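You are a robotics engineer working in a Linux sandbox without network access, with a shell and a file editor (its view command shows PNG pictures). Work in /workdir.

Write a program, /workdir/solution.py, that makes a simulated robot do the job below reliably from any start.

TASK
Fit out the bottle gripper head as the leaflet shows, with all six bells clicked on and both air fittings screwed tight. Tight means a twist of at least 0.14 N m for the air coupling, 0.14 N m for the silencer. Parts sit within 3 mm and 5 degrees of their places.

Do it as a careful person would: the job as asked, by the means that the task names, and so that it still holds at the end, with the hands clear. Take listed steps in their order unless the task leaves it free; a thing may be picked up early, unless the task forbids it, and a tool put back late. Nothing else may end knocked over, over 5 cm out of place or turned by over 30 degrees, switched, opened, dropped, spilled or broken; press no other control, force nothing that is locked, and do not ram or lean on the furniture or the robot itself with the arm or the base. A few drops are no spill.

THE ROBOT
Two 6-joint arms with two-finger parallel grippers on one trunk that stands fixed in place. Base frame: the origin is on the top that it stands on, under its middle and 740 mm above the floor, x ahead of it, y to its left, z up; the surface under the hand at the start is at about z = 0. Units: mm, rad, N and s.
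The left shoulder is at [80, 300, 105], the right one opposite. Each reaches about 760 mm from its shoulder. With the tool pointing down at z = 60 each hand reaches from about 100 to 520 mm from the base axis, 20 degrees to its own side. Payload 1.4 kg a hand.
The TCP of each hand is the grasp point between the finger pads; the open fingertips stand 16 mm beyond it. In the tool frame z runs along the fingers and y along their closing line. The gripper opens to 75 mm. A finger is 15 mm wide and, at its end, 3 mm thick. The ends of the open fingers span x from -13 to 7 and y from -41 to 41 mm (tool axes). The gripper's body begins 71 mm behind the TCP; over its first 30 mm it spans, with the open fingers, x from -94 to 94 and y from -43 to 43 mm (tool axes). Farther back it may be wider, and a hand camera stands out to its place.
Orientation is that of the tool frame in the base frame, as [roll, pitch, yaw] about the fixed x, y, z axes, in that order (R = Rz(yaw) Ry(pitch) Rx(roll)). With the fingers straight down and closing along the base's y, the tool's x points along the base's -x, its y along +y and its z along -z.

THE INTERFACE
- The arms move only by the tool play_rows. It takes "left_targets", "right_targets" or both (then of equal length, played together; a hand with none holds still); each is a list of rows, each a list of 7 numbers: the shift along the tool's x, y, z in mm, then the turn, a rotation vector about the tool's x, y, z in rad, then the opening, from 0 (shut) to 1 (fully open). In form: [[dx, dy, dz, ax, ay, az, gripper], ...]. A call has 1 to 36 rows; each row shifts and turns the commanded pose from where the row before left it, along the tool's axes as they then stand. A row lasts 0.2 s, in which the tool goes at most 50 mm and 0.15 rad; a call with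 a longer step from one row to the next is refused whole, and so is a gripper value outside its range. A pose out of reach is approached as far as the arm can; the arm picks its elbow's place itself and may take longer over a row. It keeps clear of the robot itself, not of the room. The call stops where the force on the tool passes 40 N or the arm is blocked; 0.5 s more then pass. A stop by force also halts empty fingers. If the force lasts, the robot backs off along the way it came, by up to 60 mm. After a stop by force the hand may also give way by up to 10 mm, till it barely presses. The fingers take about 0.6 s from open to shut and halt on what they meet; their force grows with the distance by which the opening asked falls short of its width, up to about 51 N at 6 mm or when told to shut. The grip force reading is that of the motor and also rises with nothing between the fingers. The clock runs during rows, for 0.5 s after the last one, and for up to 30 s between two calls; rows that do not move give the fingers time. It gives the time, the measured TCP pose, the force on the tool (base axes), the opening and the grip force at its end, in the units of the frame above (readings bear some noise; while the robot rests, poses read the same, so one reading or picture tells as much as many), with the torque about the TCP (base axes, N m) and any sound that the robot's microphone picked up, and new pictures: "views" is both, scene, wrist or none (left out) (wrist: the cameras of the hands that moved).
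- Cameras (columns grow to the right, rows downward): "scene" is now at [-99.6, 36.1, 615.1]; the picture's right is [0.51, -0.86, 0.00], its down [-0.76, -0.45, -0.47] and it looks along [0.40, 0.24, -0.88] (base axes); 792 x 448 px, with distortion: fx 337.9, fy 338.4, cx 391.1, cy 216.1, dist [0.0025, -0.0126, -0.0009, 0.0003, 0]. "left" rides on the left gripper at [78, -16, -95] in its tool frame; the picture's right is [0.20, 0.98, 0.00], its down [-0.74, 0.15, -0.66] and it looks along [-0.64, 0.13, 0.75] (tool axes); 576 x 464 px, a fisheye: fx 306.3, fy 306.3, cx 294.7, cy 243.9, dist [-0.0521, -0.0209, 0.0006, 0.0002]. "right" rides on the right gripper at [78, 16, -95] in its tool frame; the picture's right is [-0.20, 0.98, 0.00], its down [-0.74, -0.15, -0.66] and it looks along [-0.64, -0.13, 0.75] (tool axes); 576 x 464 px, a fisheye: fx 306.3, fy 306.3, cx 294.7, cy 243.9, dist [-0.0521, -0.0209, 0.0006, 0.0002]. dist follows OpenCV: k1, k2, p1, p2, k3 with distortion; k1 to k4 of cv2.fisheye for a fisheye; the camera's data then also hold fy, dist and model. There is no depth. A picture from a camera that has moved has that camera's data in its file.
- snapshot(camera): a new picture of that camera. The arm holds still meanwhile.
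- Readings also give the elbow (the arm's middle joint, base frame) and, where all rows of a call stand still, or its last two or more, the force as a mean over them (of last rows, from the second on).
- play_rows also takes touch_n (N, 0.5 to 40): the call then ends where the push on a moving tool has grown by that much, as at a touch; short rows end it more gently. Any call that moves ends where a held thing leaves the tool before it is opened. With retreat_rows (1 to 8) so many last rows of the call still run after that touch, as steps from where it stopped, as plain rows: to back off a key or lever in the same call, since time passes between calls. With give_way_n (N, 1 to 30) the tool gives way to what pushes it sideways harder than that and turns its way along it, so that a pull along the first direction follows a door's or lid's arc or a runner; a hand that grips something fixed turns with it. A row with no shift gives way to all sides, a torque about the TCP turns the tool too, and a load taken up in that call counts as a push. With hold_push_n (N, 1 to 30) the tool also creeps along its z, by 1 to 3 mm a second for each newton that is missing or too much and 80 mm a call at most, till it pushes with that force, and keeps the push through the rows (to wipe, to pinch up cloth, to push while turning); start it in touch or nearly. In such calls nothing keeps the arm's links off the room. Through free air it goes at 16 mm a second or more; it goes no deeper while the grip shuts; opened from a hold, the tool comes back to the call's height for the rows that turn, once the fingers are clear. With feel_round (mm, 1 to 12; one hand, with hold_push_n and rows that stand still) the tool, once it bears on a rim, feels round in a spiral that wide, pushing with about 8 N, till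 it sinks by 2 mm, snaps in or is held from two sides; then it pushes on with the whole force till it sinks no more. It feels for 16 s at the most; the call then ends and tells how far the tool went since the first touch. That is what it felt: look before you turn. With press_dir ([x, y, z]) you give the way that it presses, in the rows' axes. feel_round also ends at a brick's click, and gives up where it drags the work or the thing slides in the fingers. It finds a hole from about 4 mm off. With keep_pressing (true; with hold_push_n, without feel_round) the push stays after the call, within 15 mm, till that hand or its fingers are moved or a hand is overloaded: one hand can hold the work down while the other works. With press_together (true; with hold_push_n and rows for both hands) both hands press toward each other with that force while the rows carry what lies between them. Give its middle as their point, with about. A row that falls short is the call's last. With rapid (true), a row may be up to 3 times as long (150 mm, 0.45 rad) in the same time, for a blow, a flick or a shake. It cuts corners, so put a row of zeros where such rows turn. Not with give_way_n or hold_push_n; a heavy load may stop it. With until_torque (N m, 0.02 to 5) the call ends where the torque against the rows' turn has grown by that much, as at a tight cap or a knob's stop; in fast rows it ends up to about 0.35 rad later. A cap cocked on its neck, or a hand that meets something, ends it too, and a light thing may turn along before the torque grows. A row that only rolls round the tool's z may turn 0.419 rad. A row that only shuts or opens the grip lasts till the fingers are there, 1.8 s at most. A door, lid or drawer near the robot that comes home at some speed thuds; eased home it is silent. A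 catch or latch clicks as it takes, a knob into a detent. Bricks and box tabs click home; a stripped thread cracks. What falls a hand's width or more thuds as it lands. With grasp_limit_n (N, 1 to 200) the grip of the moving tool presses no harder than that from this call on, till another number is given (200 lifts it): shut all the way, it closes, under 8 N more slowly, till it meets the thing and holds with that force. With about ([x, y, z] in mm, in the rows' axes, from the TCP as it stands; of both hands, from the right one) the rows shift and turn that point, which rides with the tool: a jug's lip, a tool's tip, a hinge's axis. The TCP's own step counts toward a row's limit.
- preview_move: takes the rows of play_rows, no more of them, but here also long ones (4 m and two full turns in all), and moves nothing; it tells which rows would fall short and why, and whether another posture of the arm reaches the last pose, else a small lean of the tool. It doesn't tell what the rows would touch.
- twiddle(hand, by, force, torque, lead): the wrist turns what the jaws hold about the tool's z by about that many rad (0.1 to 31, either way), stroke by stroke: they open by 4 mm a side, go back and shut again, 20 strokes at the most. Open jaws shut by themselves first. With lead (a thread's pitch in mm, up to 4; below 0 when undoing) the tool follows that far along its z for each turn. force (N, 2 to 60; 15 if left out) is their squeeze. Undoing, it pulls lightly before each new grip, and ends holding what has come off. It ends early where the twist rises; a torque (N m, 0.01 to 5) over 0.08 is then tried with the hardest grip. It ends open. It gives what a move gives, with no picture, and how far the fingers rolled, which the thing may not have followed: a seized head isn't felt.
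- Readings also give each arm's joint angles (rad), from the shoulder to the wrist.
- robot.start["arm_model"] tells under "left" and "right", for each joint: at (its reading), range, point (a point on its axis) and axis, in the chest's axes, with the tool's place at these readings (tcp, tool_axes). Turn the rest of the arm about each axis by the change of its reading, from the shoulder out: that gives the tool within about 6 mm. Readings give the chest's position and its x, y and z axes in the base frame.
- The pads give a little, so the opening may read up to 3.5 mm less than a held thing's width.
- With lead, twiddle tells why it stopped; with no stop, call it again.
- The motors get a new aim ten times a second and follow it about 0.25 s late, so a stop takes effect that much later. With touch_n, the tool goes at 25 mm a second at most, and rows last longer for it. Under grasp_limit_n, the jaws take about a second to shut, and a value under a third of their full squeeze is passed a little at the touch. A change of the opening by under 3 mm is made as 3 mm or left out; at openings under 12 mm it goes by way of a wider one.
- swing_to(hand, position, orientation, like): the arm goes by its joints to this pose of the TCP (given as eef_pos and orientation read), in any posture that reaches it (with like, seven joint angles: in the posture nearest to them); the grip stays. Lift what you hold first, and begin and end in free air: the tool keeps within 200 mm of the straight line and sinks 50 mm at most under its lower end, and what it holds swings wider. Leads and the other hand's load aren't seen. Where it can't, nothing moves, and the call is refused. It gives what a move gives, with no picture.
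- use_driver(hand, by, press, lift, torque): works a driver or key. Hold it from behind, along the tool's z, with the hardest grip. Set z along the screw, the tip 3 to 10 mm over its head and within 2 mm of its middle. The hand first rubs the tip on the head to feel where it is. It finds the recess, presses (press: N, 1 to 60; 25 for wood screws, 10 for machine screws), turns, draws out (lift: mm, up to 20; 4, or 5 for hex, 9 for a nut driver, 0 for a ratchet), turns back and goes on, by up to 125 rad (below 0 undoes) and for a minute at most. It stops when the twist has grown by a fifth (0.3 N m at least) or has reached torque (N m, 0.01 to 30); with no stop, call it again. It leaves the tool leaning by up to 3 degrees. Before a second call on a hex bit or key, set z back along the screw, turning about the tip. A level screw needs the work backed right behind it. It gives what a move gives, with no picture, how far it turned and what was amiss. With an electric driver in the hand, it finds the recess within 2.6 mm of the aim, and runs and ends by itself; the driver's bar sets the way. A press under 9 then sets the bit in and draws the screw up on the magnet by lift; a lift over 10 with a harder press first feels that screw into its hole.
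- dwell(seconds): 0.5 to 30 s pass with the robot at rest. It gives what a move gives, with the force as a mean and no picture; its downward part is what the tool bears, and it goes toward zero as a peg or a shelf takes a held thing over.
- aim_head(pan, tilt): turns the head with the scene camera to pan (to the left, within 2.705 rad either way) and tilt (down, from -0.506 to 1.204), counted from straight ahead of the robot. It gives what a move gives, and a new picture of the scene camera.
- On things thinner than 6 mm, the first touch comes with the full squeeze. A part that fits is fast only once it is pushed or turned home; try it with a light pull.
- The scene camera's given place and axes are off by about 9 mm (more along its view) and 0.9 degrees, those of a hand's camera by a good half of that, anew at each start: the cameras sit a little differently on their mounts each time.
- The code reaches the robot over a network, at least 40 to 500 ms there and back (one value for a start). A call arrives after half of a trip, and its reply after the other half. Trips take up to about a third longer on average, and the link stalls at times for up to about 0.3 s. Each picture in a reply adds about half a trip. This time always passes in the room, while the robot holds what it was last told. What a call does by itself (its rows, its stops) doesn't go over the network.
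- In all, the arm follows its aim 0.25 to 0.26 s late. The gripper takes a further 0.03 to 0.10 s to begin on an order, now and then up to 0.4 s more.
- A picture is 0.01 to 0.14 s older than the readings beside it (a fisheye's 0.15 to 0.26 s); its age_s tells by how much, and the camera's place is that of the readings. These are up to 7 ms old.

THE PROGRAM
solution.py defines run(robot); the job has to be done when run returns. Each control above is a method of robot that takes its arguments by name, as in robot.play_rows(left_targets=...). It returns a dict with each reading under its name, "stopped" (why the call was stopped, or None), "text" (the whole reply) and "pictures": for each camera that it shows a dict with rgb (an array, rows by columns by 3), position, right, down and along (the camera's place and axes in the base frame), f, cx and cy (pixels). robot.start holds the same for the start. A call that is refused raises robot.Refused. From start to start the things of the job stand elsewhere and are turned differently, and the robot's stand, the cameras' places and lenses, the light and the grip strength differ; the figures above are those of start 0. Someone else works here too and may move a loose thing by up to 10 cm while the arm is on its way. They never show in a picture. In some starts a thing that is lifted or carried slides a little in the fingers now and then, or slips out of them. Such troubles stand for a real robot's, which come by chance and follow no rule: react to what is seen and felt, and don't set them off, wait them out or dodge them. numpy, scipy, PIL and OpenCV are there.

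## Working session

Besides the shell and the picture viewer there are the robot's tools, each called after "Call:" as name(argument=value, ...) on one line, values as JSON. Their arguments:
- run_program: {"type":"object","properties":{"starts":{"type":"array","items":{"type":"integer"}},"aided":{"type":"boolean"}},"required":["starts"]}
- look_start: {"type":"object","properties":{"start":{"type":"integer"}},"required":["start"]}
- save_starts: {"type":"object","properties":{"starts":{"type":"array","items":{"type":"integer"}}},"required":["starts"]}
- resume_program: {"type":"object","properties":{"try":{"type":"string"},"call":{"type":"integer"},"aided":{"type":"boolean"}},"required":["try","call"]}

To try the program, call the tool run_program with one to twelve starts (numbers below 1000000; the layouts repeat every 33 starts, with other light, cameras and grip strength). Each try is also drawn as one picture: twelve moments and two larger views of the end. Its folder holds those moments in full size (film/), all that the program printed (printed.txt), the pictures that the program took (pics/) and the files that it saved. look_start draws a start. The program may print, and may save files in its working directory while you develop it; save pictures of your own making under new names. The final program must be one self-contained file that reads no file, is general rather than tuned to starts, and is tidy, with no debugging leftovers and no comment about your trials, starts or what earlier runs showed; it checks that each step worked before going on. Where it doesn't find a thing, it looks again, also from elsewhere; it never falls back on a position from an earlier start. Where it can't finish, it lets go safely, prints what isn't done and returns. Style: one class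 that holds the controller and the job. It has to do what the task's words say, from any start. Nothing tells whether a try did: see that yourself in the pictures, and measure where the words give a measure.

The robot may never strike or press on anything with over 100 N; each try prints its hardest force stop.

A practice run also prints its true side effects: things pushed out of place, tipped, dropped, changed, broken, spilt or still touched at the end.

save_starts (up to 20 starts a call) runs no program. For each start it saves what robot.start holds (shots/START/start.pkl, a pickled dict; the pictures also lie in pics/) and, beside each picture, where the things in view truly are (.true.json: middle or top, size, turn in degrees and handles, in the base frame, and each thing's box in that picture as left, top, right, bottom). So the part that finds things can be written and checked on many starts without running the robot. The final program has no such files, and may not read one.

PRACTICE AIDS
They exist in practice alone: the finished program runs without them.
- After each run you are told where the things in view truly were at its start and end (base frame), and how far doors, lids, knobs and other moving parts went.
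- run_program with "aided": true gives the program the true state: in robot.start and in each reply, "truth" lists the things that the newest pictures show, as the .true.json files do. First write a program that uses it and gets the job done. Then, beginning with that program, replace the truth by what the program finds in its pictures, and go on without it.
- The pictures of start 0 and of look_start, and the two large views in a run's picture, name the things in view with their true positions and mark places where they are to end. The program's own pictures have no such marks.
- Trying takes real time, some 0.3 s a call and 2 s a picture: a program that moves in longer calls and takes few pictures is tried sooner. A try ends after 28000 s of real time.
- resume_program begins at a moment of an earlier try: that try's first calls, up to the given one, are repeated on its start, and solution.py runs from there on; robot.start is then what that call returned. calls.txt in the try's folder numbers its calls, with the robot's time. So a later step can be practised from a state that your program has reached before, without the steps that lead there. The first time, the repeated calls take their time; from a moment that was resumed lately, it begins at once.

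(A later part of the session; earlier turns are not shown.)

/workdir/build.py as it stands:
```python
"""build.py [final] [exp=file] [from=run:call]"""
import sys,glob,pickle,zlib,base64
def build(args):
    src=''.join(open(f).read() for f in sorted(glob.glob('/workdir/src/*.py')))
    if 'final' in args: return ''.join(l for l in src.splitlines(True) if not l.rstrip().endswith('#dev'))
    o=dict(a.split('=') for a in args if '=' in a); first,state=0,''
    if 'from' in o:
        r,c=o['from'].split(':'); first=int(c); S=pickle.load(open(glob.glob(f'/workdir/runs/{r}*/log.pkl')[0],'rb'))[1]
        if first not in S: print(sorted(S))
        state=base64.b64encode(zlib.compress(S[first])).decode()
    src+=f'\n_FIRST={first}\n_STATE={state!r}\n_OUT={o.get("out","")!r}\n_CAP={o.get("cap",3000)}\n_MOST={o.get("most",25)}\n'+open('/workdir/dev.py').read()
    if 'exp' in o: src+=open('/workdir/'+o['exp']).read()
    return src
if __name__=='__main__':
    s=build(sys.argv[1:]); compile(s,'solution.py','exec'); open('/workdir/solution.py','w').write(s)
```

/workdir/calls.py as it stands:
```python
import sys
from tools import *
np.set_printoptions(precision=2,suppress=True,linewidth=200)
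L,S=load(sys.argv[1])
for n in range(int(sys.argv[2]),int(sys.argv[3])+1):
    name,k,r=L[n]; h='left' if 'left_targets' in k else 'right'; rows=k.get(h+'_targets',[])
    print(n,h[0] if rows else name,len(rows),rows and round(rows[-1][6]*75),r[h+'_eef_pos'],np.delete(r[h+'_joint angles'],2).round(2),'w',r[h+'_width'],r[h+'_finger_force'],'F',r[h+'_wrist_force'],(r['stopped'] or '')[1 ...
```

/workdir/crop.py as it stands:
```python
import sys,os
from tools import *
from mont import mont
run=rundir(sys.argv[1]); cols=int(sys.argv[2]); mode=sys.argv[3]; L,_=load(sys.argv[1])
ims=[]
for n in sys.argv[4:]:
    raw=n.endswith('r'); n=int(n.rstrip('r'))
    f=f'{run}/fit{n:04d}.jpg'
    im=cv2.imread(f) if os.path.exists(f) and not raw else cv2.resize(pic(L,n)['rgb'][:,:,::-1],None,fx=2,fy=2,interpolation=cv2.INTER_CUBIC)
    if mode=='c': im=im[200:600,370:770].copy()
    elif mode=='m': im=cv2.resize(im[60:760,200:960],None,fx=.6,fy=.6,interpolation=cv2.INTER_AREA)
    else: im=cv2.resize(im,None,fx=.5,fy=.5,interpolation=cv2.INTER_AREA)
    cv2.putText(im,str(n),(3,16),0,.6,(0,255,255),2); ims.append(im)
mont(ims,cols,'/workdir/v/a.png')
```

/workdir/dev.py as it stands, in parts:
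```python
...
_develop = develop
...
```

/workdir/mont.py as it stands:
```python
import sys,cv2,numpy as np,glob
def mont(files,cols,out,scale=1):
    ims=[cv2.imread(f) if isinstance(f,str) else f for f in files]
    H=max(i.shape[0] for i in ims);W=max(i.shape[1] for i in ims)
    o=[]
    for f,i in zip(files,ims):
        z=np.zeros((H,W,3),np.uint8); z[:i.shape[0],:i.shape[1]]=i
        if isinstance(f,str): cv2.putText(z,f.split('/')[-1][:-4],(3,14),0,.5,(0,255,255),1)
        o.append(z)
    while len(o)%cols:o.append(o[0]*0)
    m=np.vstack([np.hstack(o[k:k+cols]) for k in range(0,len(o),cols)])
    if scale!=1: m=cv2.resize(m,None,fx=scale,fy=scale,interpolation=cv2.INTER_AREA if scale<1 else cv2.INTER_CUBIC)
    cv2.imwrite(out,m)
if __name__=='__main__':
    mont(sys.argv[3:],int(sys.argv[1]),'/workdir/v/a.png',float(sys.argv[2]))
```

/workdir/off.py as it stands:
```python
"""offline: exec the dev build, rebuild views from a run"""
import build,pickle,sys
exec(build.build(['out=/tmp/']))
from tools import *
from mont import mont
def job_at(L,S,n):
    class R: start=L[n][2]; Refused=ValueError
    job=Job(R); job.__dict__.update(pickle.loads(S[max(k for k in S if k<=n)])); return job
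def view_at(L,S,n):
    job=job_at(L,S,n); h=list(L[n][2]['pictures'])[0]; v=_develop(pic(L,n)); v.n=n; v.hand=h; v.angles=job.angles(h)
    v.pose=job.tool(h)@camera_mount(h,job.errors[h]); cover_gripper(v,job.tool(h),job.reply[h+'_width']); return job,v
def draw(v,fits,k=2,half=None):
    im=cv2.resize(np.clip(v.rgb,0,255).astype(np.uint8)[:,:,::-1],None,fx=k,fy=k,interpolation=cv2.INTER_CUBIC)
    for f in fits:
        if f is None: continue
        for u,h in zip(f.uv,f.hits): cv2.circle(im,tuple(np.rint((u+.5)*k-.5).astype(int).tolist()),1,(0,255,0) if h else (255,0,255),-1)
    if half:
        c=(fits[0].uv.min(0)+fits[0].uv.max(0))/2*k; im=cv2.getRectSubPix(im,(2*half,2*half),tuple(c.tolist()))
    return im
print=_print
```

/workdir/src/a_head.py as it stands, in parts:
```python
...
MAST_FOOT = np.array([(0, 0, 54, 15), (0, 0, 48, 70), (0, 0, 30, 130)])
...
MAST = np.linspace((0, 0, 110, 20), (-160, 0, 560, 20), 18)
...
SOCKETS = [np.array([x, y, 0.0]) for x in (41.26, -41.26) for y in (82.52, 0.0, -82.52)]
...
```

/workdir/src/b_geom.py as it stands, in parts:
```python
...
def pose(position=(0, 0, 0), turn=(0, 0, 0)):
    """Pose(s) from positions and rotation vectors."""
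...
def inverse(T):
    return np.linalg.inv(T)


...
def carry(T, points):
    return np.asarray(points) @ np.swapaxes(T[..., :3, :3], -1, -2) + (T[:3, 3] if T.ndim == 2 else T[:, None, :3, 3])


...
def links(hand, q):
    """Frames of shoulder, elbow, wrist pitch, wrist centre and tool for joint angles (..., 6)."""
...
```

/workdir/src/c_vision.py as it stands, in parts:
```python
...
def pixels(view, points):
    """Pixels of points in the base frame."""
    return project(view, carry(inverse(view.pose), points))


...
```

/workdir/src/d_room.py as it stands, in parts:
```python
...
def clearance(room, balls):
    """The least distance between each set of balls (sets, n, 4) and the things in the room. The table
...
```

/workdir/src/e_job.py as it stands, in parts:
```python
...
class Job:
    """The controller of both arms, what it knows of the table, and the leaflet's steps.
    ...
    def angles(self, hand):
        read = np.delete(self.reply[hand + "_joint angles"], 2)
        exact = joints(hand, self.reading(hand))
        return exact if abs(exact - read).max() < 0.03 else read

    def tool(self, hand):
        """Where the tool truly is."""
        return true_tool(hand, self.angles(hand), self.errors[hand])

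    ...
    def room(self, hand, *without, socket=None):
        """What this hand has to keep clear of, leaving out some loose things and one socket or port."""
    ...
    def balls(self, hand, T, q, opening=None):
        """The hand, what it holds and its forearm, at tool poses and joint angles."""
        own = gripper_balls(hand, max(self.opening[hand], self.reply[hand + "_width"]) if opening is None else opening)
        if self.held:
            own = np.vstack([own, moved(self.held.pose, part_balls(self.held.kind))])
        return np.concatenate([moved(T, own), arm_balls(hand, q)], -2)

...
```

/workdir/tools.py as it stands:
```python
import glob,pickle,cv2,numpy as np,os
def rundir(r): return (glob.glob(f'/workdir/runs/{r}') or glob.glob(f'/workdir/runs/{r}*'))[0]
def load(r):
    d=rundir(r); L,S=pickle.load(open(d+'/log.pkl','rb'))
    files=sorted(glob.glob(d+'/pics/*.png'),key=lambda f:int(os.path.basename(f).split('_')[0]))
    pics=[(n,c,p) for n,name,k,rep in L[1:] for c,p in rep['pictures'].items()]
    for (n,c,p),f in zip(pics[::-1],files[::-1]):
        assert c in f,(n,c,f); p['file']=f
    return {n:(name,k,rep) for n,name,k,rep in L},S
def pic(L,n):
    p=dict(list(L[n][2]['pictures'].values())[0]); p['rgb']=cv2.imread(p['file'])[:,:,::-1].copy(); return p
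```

```bash
cd /workdir && grep -n 'coupling\|silencer\|!!\|stopped\|heard\|pick\|down' runs/016_start4/say.txt | awk -F'[][]' '$2>430' | cut -c1-190 | head -70
```

```text
287:[437]   pick (0.94, array([-1.39, -0.79,  1.65]))
301:[461]   pick (0.96, array([-2.13,  0.45,  0.05]))
316:[486]   pick (0.87, array([-1.53, -0.18,  0.87]))
329:[510]   pick (0.28, array([ 1.63,  6.89, -1.56]))
331:[514]   pick (0.99, array([0.27, 0.28, 0.23]))
341:[533] coupling left cost 14.5 [521. 149.  12.] 90 -> [69. 86. 22.] lean 38 t 1015.9
342:[537]   pick (0.95, array([-1.43,  1.27, -0.43]))
345:[547] stopped: stopped in row 4 (left hand): the arm was blocked (forearm on something outside); the commanded pose is now the measured one
346:[547]    down off [ 3.9 -3.3 13.7] [-1.3 -1.2  0.2] F [-1.3, 1.6, 3.2] Mz -0.02 w 26.1 50.2  T
347:[551] coupling right cost -6.4 [75. 83.  0.] 0 -> [  0. 146.   0.] lean 20 t 1051.6
348:[554]   pick (0.13, array([11.83,  4.08,  0.14]))
349:[554] coupling right cost 0.1 [75. 83.  0.] 0 -> [  0. 146.   0.] lean 9 t 1061.5
350:[558]   pick (0.26, array([16.04, -5.8 , -0.79]))
351:[558] coupling right cost 5.0 [75. 83.  0.] 0 -> [  0. 146.   0.] lean 9 t 1069.4
352:[562]   pick (0.24, array([17.84, -6.05, -0.69]))
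353:[562] coupling right cost 8.5 [75. 83.  0.] 0 -> [  0. 146.   0.] lean 9 t 1075.5
354:[566]   pick (0.23, array([17.81, -6.22, -0.78]))
355:[566] coupling right cost 12.5 [75. 83.  0.] 0 -> [  0. 146.   0.] lean 9 t 1083.5
356:[570]   pick (0.23, array([17.7 , -6.06, -0.85]))
357:[570] coupling right cost 16.3 [75. 83.  0.] 0 -> [  0. 146.   0.] lean 9 t 1091.3
358:[574]   pick (0.24, array([18.05, -6.16, -0.75]))
359:[574] coupling right cost 20.5 [75. 83.  0.] 0 -> [  0. 146.   0.] lean 9 t 1098.9
360:[578]   pick (0.21, array([16.22, -5.75, -0.78]))
361:[578] coupling right cost 20.9 [83. 84. 12.] 90 -> [ 369. -409.   22.] lean 38 t 1106.6
362:[582]   pick (0.87, array([ 0.57, -0.67,  1.19]))
364:[588] stopped: stopped in row 15 (right hand): the held thing left the tool; the commanded pose is now the measured one
365:[588] heard: thud
366:[588] !! Trying again: a swing was stopped: stopped in row 15 (right hand): the held thing left the tool; the commanded pose is now the measured one
367:[592] coupling right cost -6.5 [ 448. -261.   -0.] 0 -> [  0. 146.   0.] lean 20 t 1133.1
368:[595]   pick (0.93, array([ 0.79,  0.2 , -1.94]))
384:[648] stopped: stopped in row 7 (right hand): the torque grew by the amount asked; the commanded pose is now the measured one
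388:[663] silencer left cost 58.5 [418. 147.  11.] 90 -> [389. 461.  21.] lean 9 t 1290.2
389:[666]   pick (0.98, array([ 1.31,  0.85, -0.07]))
392:[676]    down off [ 0.1  0.2 -1.9] [0.1 0.  0. ] F [-0.9, 0.2, 0.5] Mz 0.01 w 26.1 50.0  T
393:[678] silencer left cost 15.7 [396. 453.  12.] 90 -> [161. -16.  22.] lean 38 t 1319.5
394:[682]   pick (0.93, array([ 1.35, -4.09, -0.94]))
397:[692]    down off [-0.2 -0.2 -1.6] [-0.1  0.  -0.3] F [0.5, 0.0, -0.1] Mz 0.03 w 25.5 50.2  
398:[696] silencer right cost -1.5 [160. -17.   0.] 0 -> [   0. -146.    0.] lean 20 t 1361.3
399:[699]   pick (0.95, array([-2.4 , -0.41, -2.89]))
406:[712] stopped: stopped in row 4 (right hand): it sank and bears again, or is held from two sides; the commanded pose is now the measured one
424:[755] stopped: stopped in row 7 (right hand): the torque grew by the amount asked; the commanded pose is now the measured one
428:[766] !! The head is fitted out.
```

```bash
cd /workdir && rm -f v/a.png; python3 crop.py 016_start4 3 f 545 554 558 578 582 592; python3 calls.py 016_start4 582 592; python3 calls.py 016_start0 1 2000 2>/dev/null | grep -B6 -A3 'held thing' | tail -24
```

```text
582 r 1 44 [92.4, 81.9, 94.8] [ 1.31  0.12  1.91  0.63  0.98 -0.86] w 44.9 0.0 F [0.4, -0.8, 0.1]  
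583 r 5 44 [94.6, 83.1, 41.1] [ 1.31  0.18  2.06  0.41  0.98 -0.86] w 44.9 0.1 F [-0.3, -0.8, 0.6]  
584 r 1 44 [94.3, 83.1, 33.2] [ 1.31  0.2   2.08  0.38  0.98 -0.86] w 44.9 0.1 F [-0.2, 0.4, 1.0]  
585 r 1 0 [93.5, 83.0, 32.3] [ 1.31  0.2   2.08  0.38  0.97 -0.86] w 25.8 49.5 F [0.9, 0.3, 2.3]  
586 r 1 0 [94.0, 81.9, 45.1] [ 1.31  0.18  2.06  0.43  0.97 -0.86] w 25.8 50.3 F [0.2, 0.2, -1.0]  
587 r 6 0 [97.4, 79.4, 175.9] [ 1.3   0.09  1.62  0.95  0.97 -0.87] w 25.8 49.8 F [0.2, 0.6, -0.3]  
588 r 16 0 [376.7, -365.8, 161.9] [ 0.14  0.26  1.54  1.38  2.08 -0.88] w 0.0 36.5 F [-2.2, -1.2, -0.4]  (right hand): the held thing left the tool; the comm thud
589 r 2 0 [376.8, -366.0, 161.5] [ 0.14  0.26  1.54  1.38  2.08 -0.88] w 0.0 36.2 F [1.1, -0.2, -1.0]  
590 r 1 12 [376.8, -366.2, 161.4] [ 0.14  0.26  1.54  1.38  2.08 -0.88] w 11.9 0.1 F [0.6, -0.2, -1.1]  
591 r 10 12 [318.2, -394.5, 170.1] [-0.18 -0.32  1.98  0.94  1.77 -0.32] w 11.9 0.1 F [1.6, -0.4, 1.1]  
592 r 1 12 [318.1, -394.6, 170.1] [-0.18 -0.32  1.98  0.94  1.78 -0.32] w 11.9 0.1 F [1.0, -0.2, 0.7]  
370 l 4 56 [228.6, -9.9, 48.0] [1.09 0.37 1.67 0.95 1.61 0.02] w 55.7 0.3 F [-1.1, 0.4, 1.0]  
371 l 1 56 [227.2, -7.9, 39.0] [1.09 0.37 1.71 0.92 1.61 0.01] w 55.7 0.0 F [0.3, 0.1, 0.9]  
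372 l 1 28 [227.9, -7.9, 38.4] [1.09 0.37 1.71 0.91 1.6  0.01] w 28.0 2.1 F [0.2, 0.0, 1.9]  
373 l 1 28 [227.6, -8.2, 50.7] [1.09 0.36 1.68 0.96 1.6  0.01] w 28.2 2.5 F [-0.5, 0.2, -0.2]  
374 l 5 28 [228.7, -5.6, 81.9] [1.08 0.33 1.59 1.07 1.6  0.01] w 28.2 2.4 F [-1.0, -0.9, -1.3] (left hand): the held thing left the tool; the comman 
375 l 2 28 [228.6, -5.6, 81.7] [1.08 0.34 1.59 1.07 1.6  0.01] w 28.2 2.9 F [0.1, 0.0, -0.7]  
376 l 2 28 [228.9, -5.0, 105.8] [1.08 0.33 1.5  1.16 1.6  0.01] w 28.2 2.3 F [0.2, 0.8, -1.0]  
377 l 3 28 [229.0, -3.1, 164.1] [1.08 0.34 1.25 1.4  1.6  0.  ] w 28.2 2.7 F [-1.7, 1.4, -1.4]  
378 l 1 28 [249.0, -3.0, 162.0] [ 1.03  0.33  1.27  1.34  1.59 -0.04] w 28.2 2.6 F [-1.8, 1.7, -0.7]  
379 l 4 28 [248.8, -3.3, 148.6] [ 1.03  0.34  1.31  1.31  1.6  -0.04] w 28.2 3.0 F [0.4, 0.1, 0.8] (left hand): the held thing left the tool; the comman 
380 l 2 28 [248.8, -3.3, 148.6] [ 1.03  0.34  1.31  1.31  1.6  -0.04] w 28.2 2.4 F [0.3, -0.3, -0.5]  
381 l 3 28 [248.5, -2.6, 162.9] [ 1.03  0.35  1.25  1.36  1.6  -0.04] w 28.2 2.7 F [-1.0, 2.4, -1.4]  
382 l 1 28 [249.9, -3.4, 161.8] [ 1.03  0.34  1.26  1.35  1.59 -0.04] w 28.2 2.3 F [1.6, -2.1, 0.7]  
--
594 l 1 44 [393.5, 613.4, 79.6] [-0.8   0.34  1.68  0.51  1.35 -0.38] w 44.2 0.0 F [0.4, 0.6, 1.0]  
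595 l 5 44 [393.1, 607.6, 21.0] [-0.79  0.4   1.85  0.29  1.36 -0.36] w 44.2 0.1 F [-0.5, 0.3, 0.9]  
596 l 1 44 [391.6, 608.3, 14.5] [-0.79  0.4   1.88  0.25  1.37 -0.36] w 44.2 0.0 F [-0.1, -1.0, 2.0]  
597 l 1 0 [391.5, 608.8, 14.2] [-0.79  0.4   1.88  0.25  1.37 -0.35] w 26.1 51.0 F [-2.0, -0.7, 0.1]  
598 l 1 0 [391.0, 608.0, 26.5] [-0.79  0.38  1.85  0.3   1.37 -0.35] w 26.1 51.5 F [-0.4, 1.0, -1.1]  
599 l 6 0 [391.1, 605.9, 157.4] [-0.78  0.29  1.45  0.79  1.38 -0.35] w 26.1 50.7 F [-0.1, 0.4, -0.5]  
600 l 21 0 [107.3, 646.9, 147.7] [-1.72  0.3   1.5   1.23  1.09  0.61] w 0.0 39.3 F [-0.2, -0.7, 0.4]  (left hand): the held thing left the tool; the comma thud
601 l 2 0 [107.0, 646.9, 147.8] [-1.72  0.3   1.5   1.23  1.09  0.61] w 0.0 39.5 F [0.4, -0.2, -0.2]  
602 l 1 12 [106.8, 646.9, 147.8] [-1.72  0.3   1.5   1.23  1.09  0.61] w 12.0 0.1 F [-0.5, -0.7, -0.2]  
603 l 3 12 [107.3, 647.1, 159.9] [-1.72  0.3   1.46  1.28  1.09  0.61] w 12.0 0.1 F [1.2, -0.7, -1.0]  thud
```

View /workdir/v/a.png

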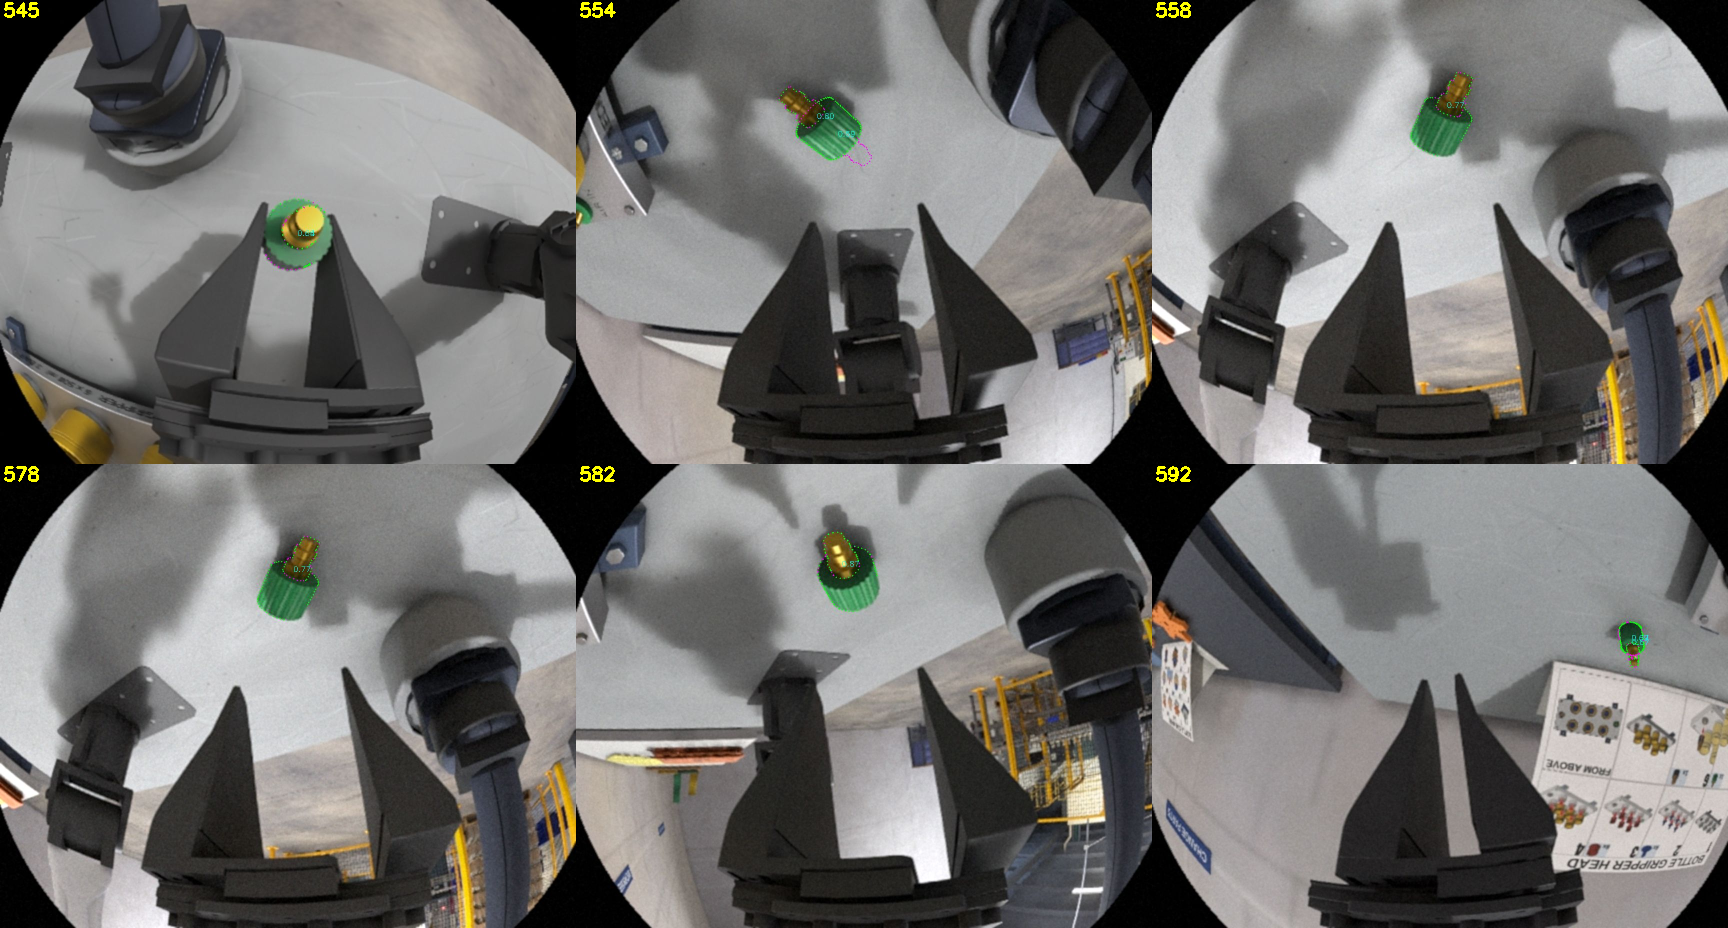

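```bash
cd /workdir && cat > q5.py <<'EOF'
exec(open('off.py').read())
L,S=load('016_start4')
ims=[]
for n in (545,558,582):
    job,v=view_at(L,S,n); im=draw(v,[],1); h=v.hand
    a=np.linspace(0,6.3,60); sh=np.r_[job.errors[h][6:8],0]
    for x,y,r,z in MAST_FOOT:
        for zz in (z,0):
            for u in pixels(v,np.column_stack([r*np.cos(a),r*np.sin(a),0*a+zz])+sh): cv2.circle(im,tuple(np.rint(u).astype(int).tolist()),1,(0,255,0) if zz else (0,0,255),-1)
    for u in pixels(v,MAST[:5,:3]+sh): cv2.circle(im,tuple(np.rint(u).astype(int).tolist()),2,(255,255,0),-1)
    ims.append(im); print(n,v.pose[:3,3],sh)
mont(ims,2,'v/a.png')
job=job_at(L,S,547); q=job.angles('left'); print(q,[T[:3,3].round() for T in links('left',q)], job.tool('left'))
EOF
rm -f v/a.png; python3 q5.py
```

```text
545 [ 60.75  70.54 205.61] [-12.32  -2.2    0.  ]
558 [162.03  40.65 158.98] [ 2.42 -3.73  0.  ]
582 [159.17 -31.74 102.51] [ 2.42 -3.73  0.  ]
[0.96 0.24 2.17 1.12 1.11 0.82] [array([ 72., 284., 105.]), array([107., 233., 362.]), array([227.,  63., 219.]), array([211.,  86., 151.]), array([82., 92., 37.])] [[-0.83 -0.   -0.56 73.04]
 [ 0.01  1.   -0.02 82.8 ]
 [ 0.56 -0.02 -0.83 35.59]
 [ 0.    0.    0.    1.  ]]
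```

View /workdir/v/a.png

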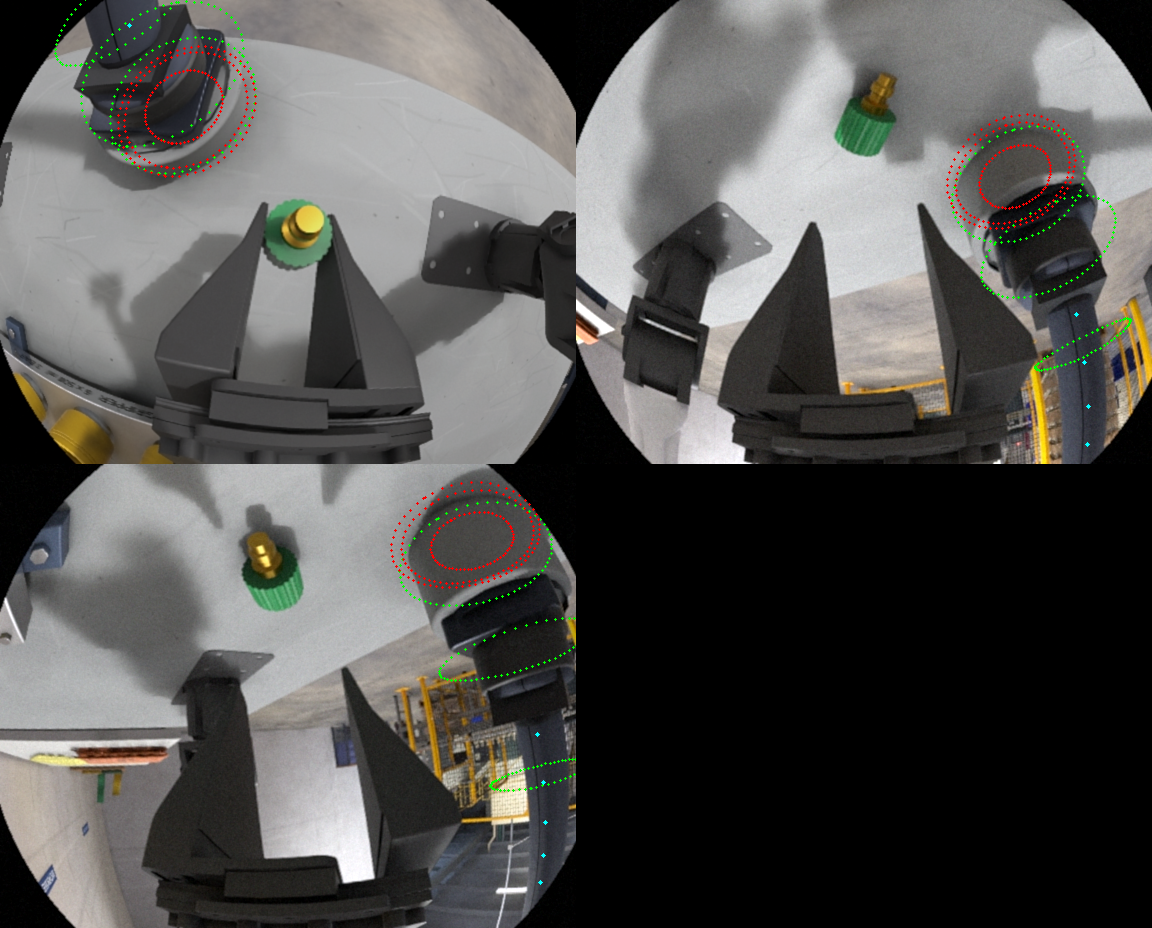

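```bash
cd /workdir && cat > q5.py <<'EOF'
exec(open('off.py').read())
L,S=load('016_start4')
job=job_at(L,S,547); q=job.angles('left'); T=job.tool('left'); print(job.plate[:2,3],np.degrees(np.arctan2(job.plate[1,0],job.plate[0,0])))
print([(t.kind,t.pose[:3,3].round()) for t in job.things])
B=job.balls('left',T[None],q[None],30)[0]; room=job.room('left')
g=clearance(room,B[:,None])
for k in np.argsort(g)[:8]: print(k,B[k].round(),g[k].round(1),carry(inverse(T),B[k,:3]).round())
print(carry(inverse(T),carry(job.plate,np.array(SOCKETS)+[0,0,96])).round())
for n in range(543,550): print(n,L[n][2]['left_eef_pos'],L[n][2]['left_wrist_force'],L[n][2]['left_torque'],L[n][2]['stopped'])
EOF
python3 q5.py; ls runs/016_start4/film
```

```text
[300.13 -52.93] 0.2427670620578769
[('coupling', array([521., 149.,  12.])), ('silencer', array([422., 146.,  11.]))]
53 [166.  56.  39.  12.] 22.4 [-75. -28. -55.]
52 [166. 111.  38.  12.] 25.4 [-75.  27. -55.]
28 [107. 103.  33.   5.] 28.4 [-29.  20. -18.]
60 [184.  55.  62.  17.] 28.5 [-77. -29. -84.]
29 [108.  63.  34.   5.] 29.3 [-29. -20. -18.]
61 [184.  84.  62.  17.] 29.3 [-77.   0. -84.]
44 [139. 108.  41.  10.] 30.9 [-51.  25. -42.]
36 [121. 106.  39.   8.] 31.2 [-37.  22. -30.]
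[[-188.  -55. -200.]
 [-189. -138. -198.]
 [-190. -220. -197.]
 [-120.  -55. -153.]
 [-121. -138. -152.]
 [-122. -220. -150.]]
543 [78.5, 94.4, 157.6] [1.2, -1.0, -0.1] [-0.02, 0.0, -0.01] None
544 [76.6, 95.5, 85.2] [0.1, -0.4, 0.2] [0.0, 0.04, -0.01] None
545 [76.5, 95.5, 85.2] [0.4, 1.2, 0.2] [0.02, 0.03, -0.01] None
546 [79.4, 94.9, 36.5] [-2.0, 3.7, 8.4] [0.06, 0.1, 0.0] None
547 [82.2, 91.6, 37.2] [-1.3, 1.6, 3.2] [0.03, 0.02, -0.02] stopped in row 4 (left hand): the arm was blocked (forearm on something outside); the commanded pose is now the measured one
548 [82.3, 91.2, 37.3] [-0.4, 1.6, 2.4] [0.01, 0.02, -0.03] None
549 [81.2, 93.5, 47.3] [0.8, -0.5, -1.2] [-0.03, -0.02, -0.03] None
00_0s.png
01_50s.png
02_85s.png
03_143s.png
04_228s.png
05_320s.png
06_519s.png
07_694s.png
08_868s.png
09_1068s.png
10_1250s.png
11_1515s.png
```

View /workdir/runs/016_start4/film.png

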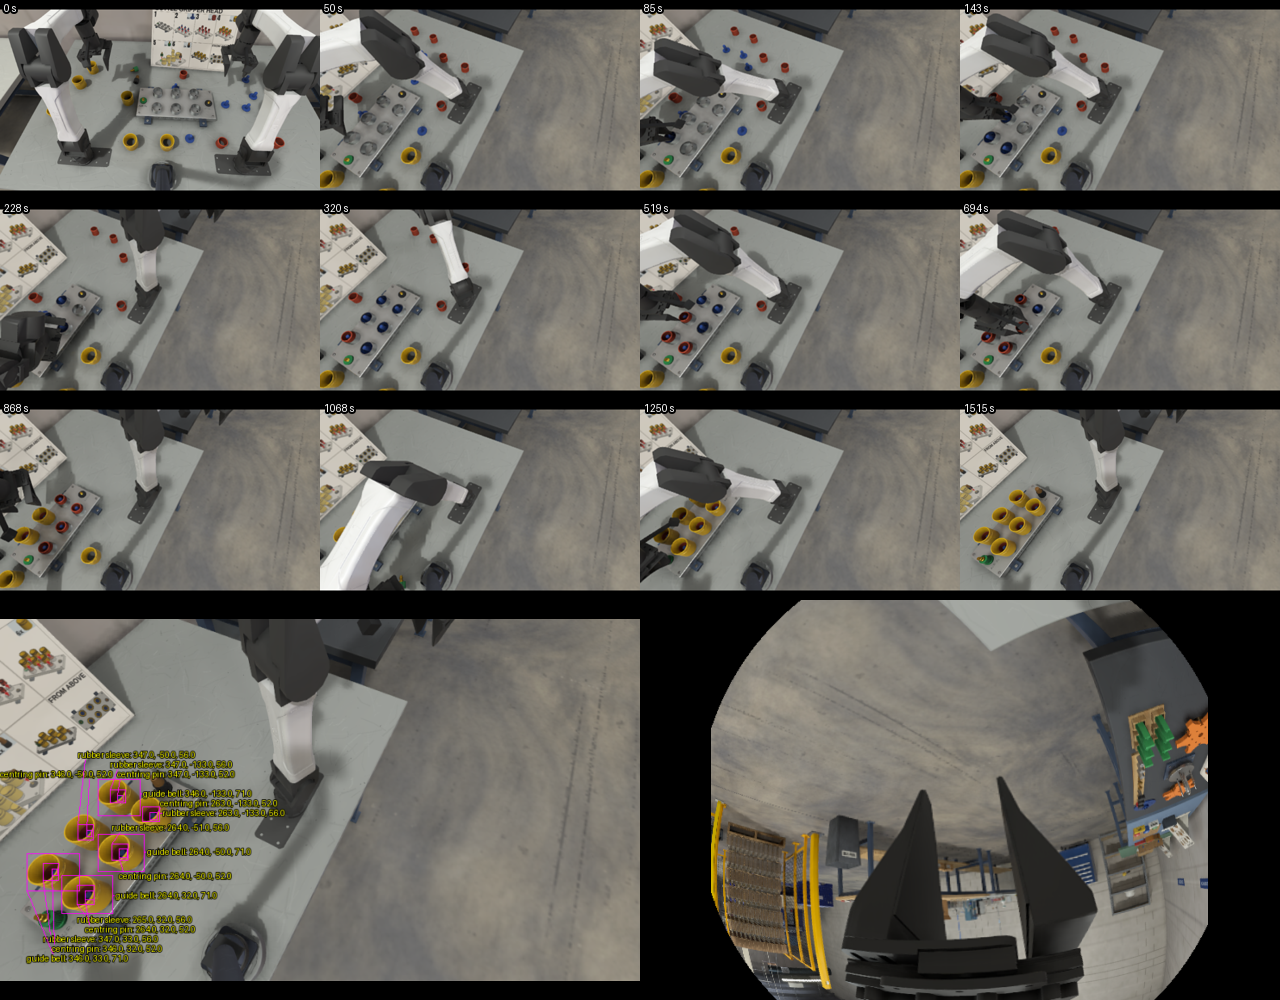

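```bash
cd /workdir && cat > q5.py <<'EOF'
exec(open('off.py').read())
ims=[]
for s,h in ((4,'left'),(4,'right'),(0,'right'),(9,'left'),(12,'right'),(20,'left')):
    st=pickle.load(open(f'shots/{s}/start.pkl','rb')); v=_develop(st['pictures']['scene'])
    class R: start=st
    job=Job(R); q=job.angles(h); T=links(h,q)[-1]; B=job.balls(h,T[None],q[None],75)[0]
    k=4; im=draw(v,[],k); w=links(h,q)[3]
    for b in B[-5:]:
        u=pixels(v,b[:3]); d=np.linalg.norm(b[:3]-v.pose[:3,3]); cv2.circle(im,tuple((u*k).astype(int).tolist()),int(k*v.focal[0]*b[3]/carry(inverse(v.pose),b[:3])[2]),(0,255,0),1)
    for x in (-70,-35,0,35,70): cv2.circle(im,tuple((pixels(v,carry(w,(x,0,0)))*k).astype(int).tolist()),3,(0,0,255) if x<0 else (255,255,0),-1)
    c=pixels(v,w[:3,3])*k; ims.append(cv2.getRectSubPix(cv2.convertScaleAbs(im,alpha=1.8),(480,560),(float(c[0]),float(c[1])+60)))
mont(ims,3,'v/a.png')
EOF
rm -f v/a.png; python3 q5.py
```

```text
(no output)
```

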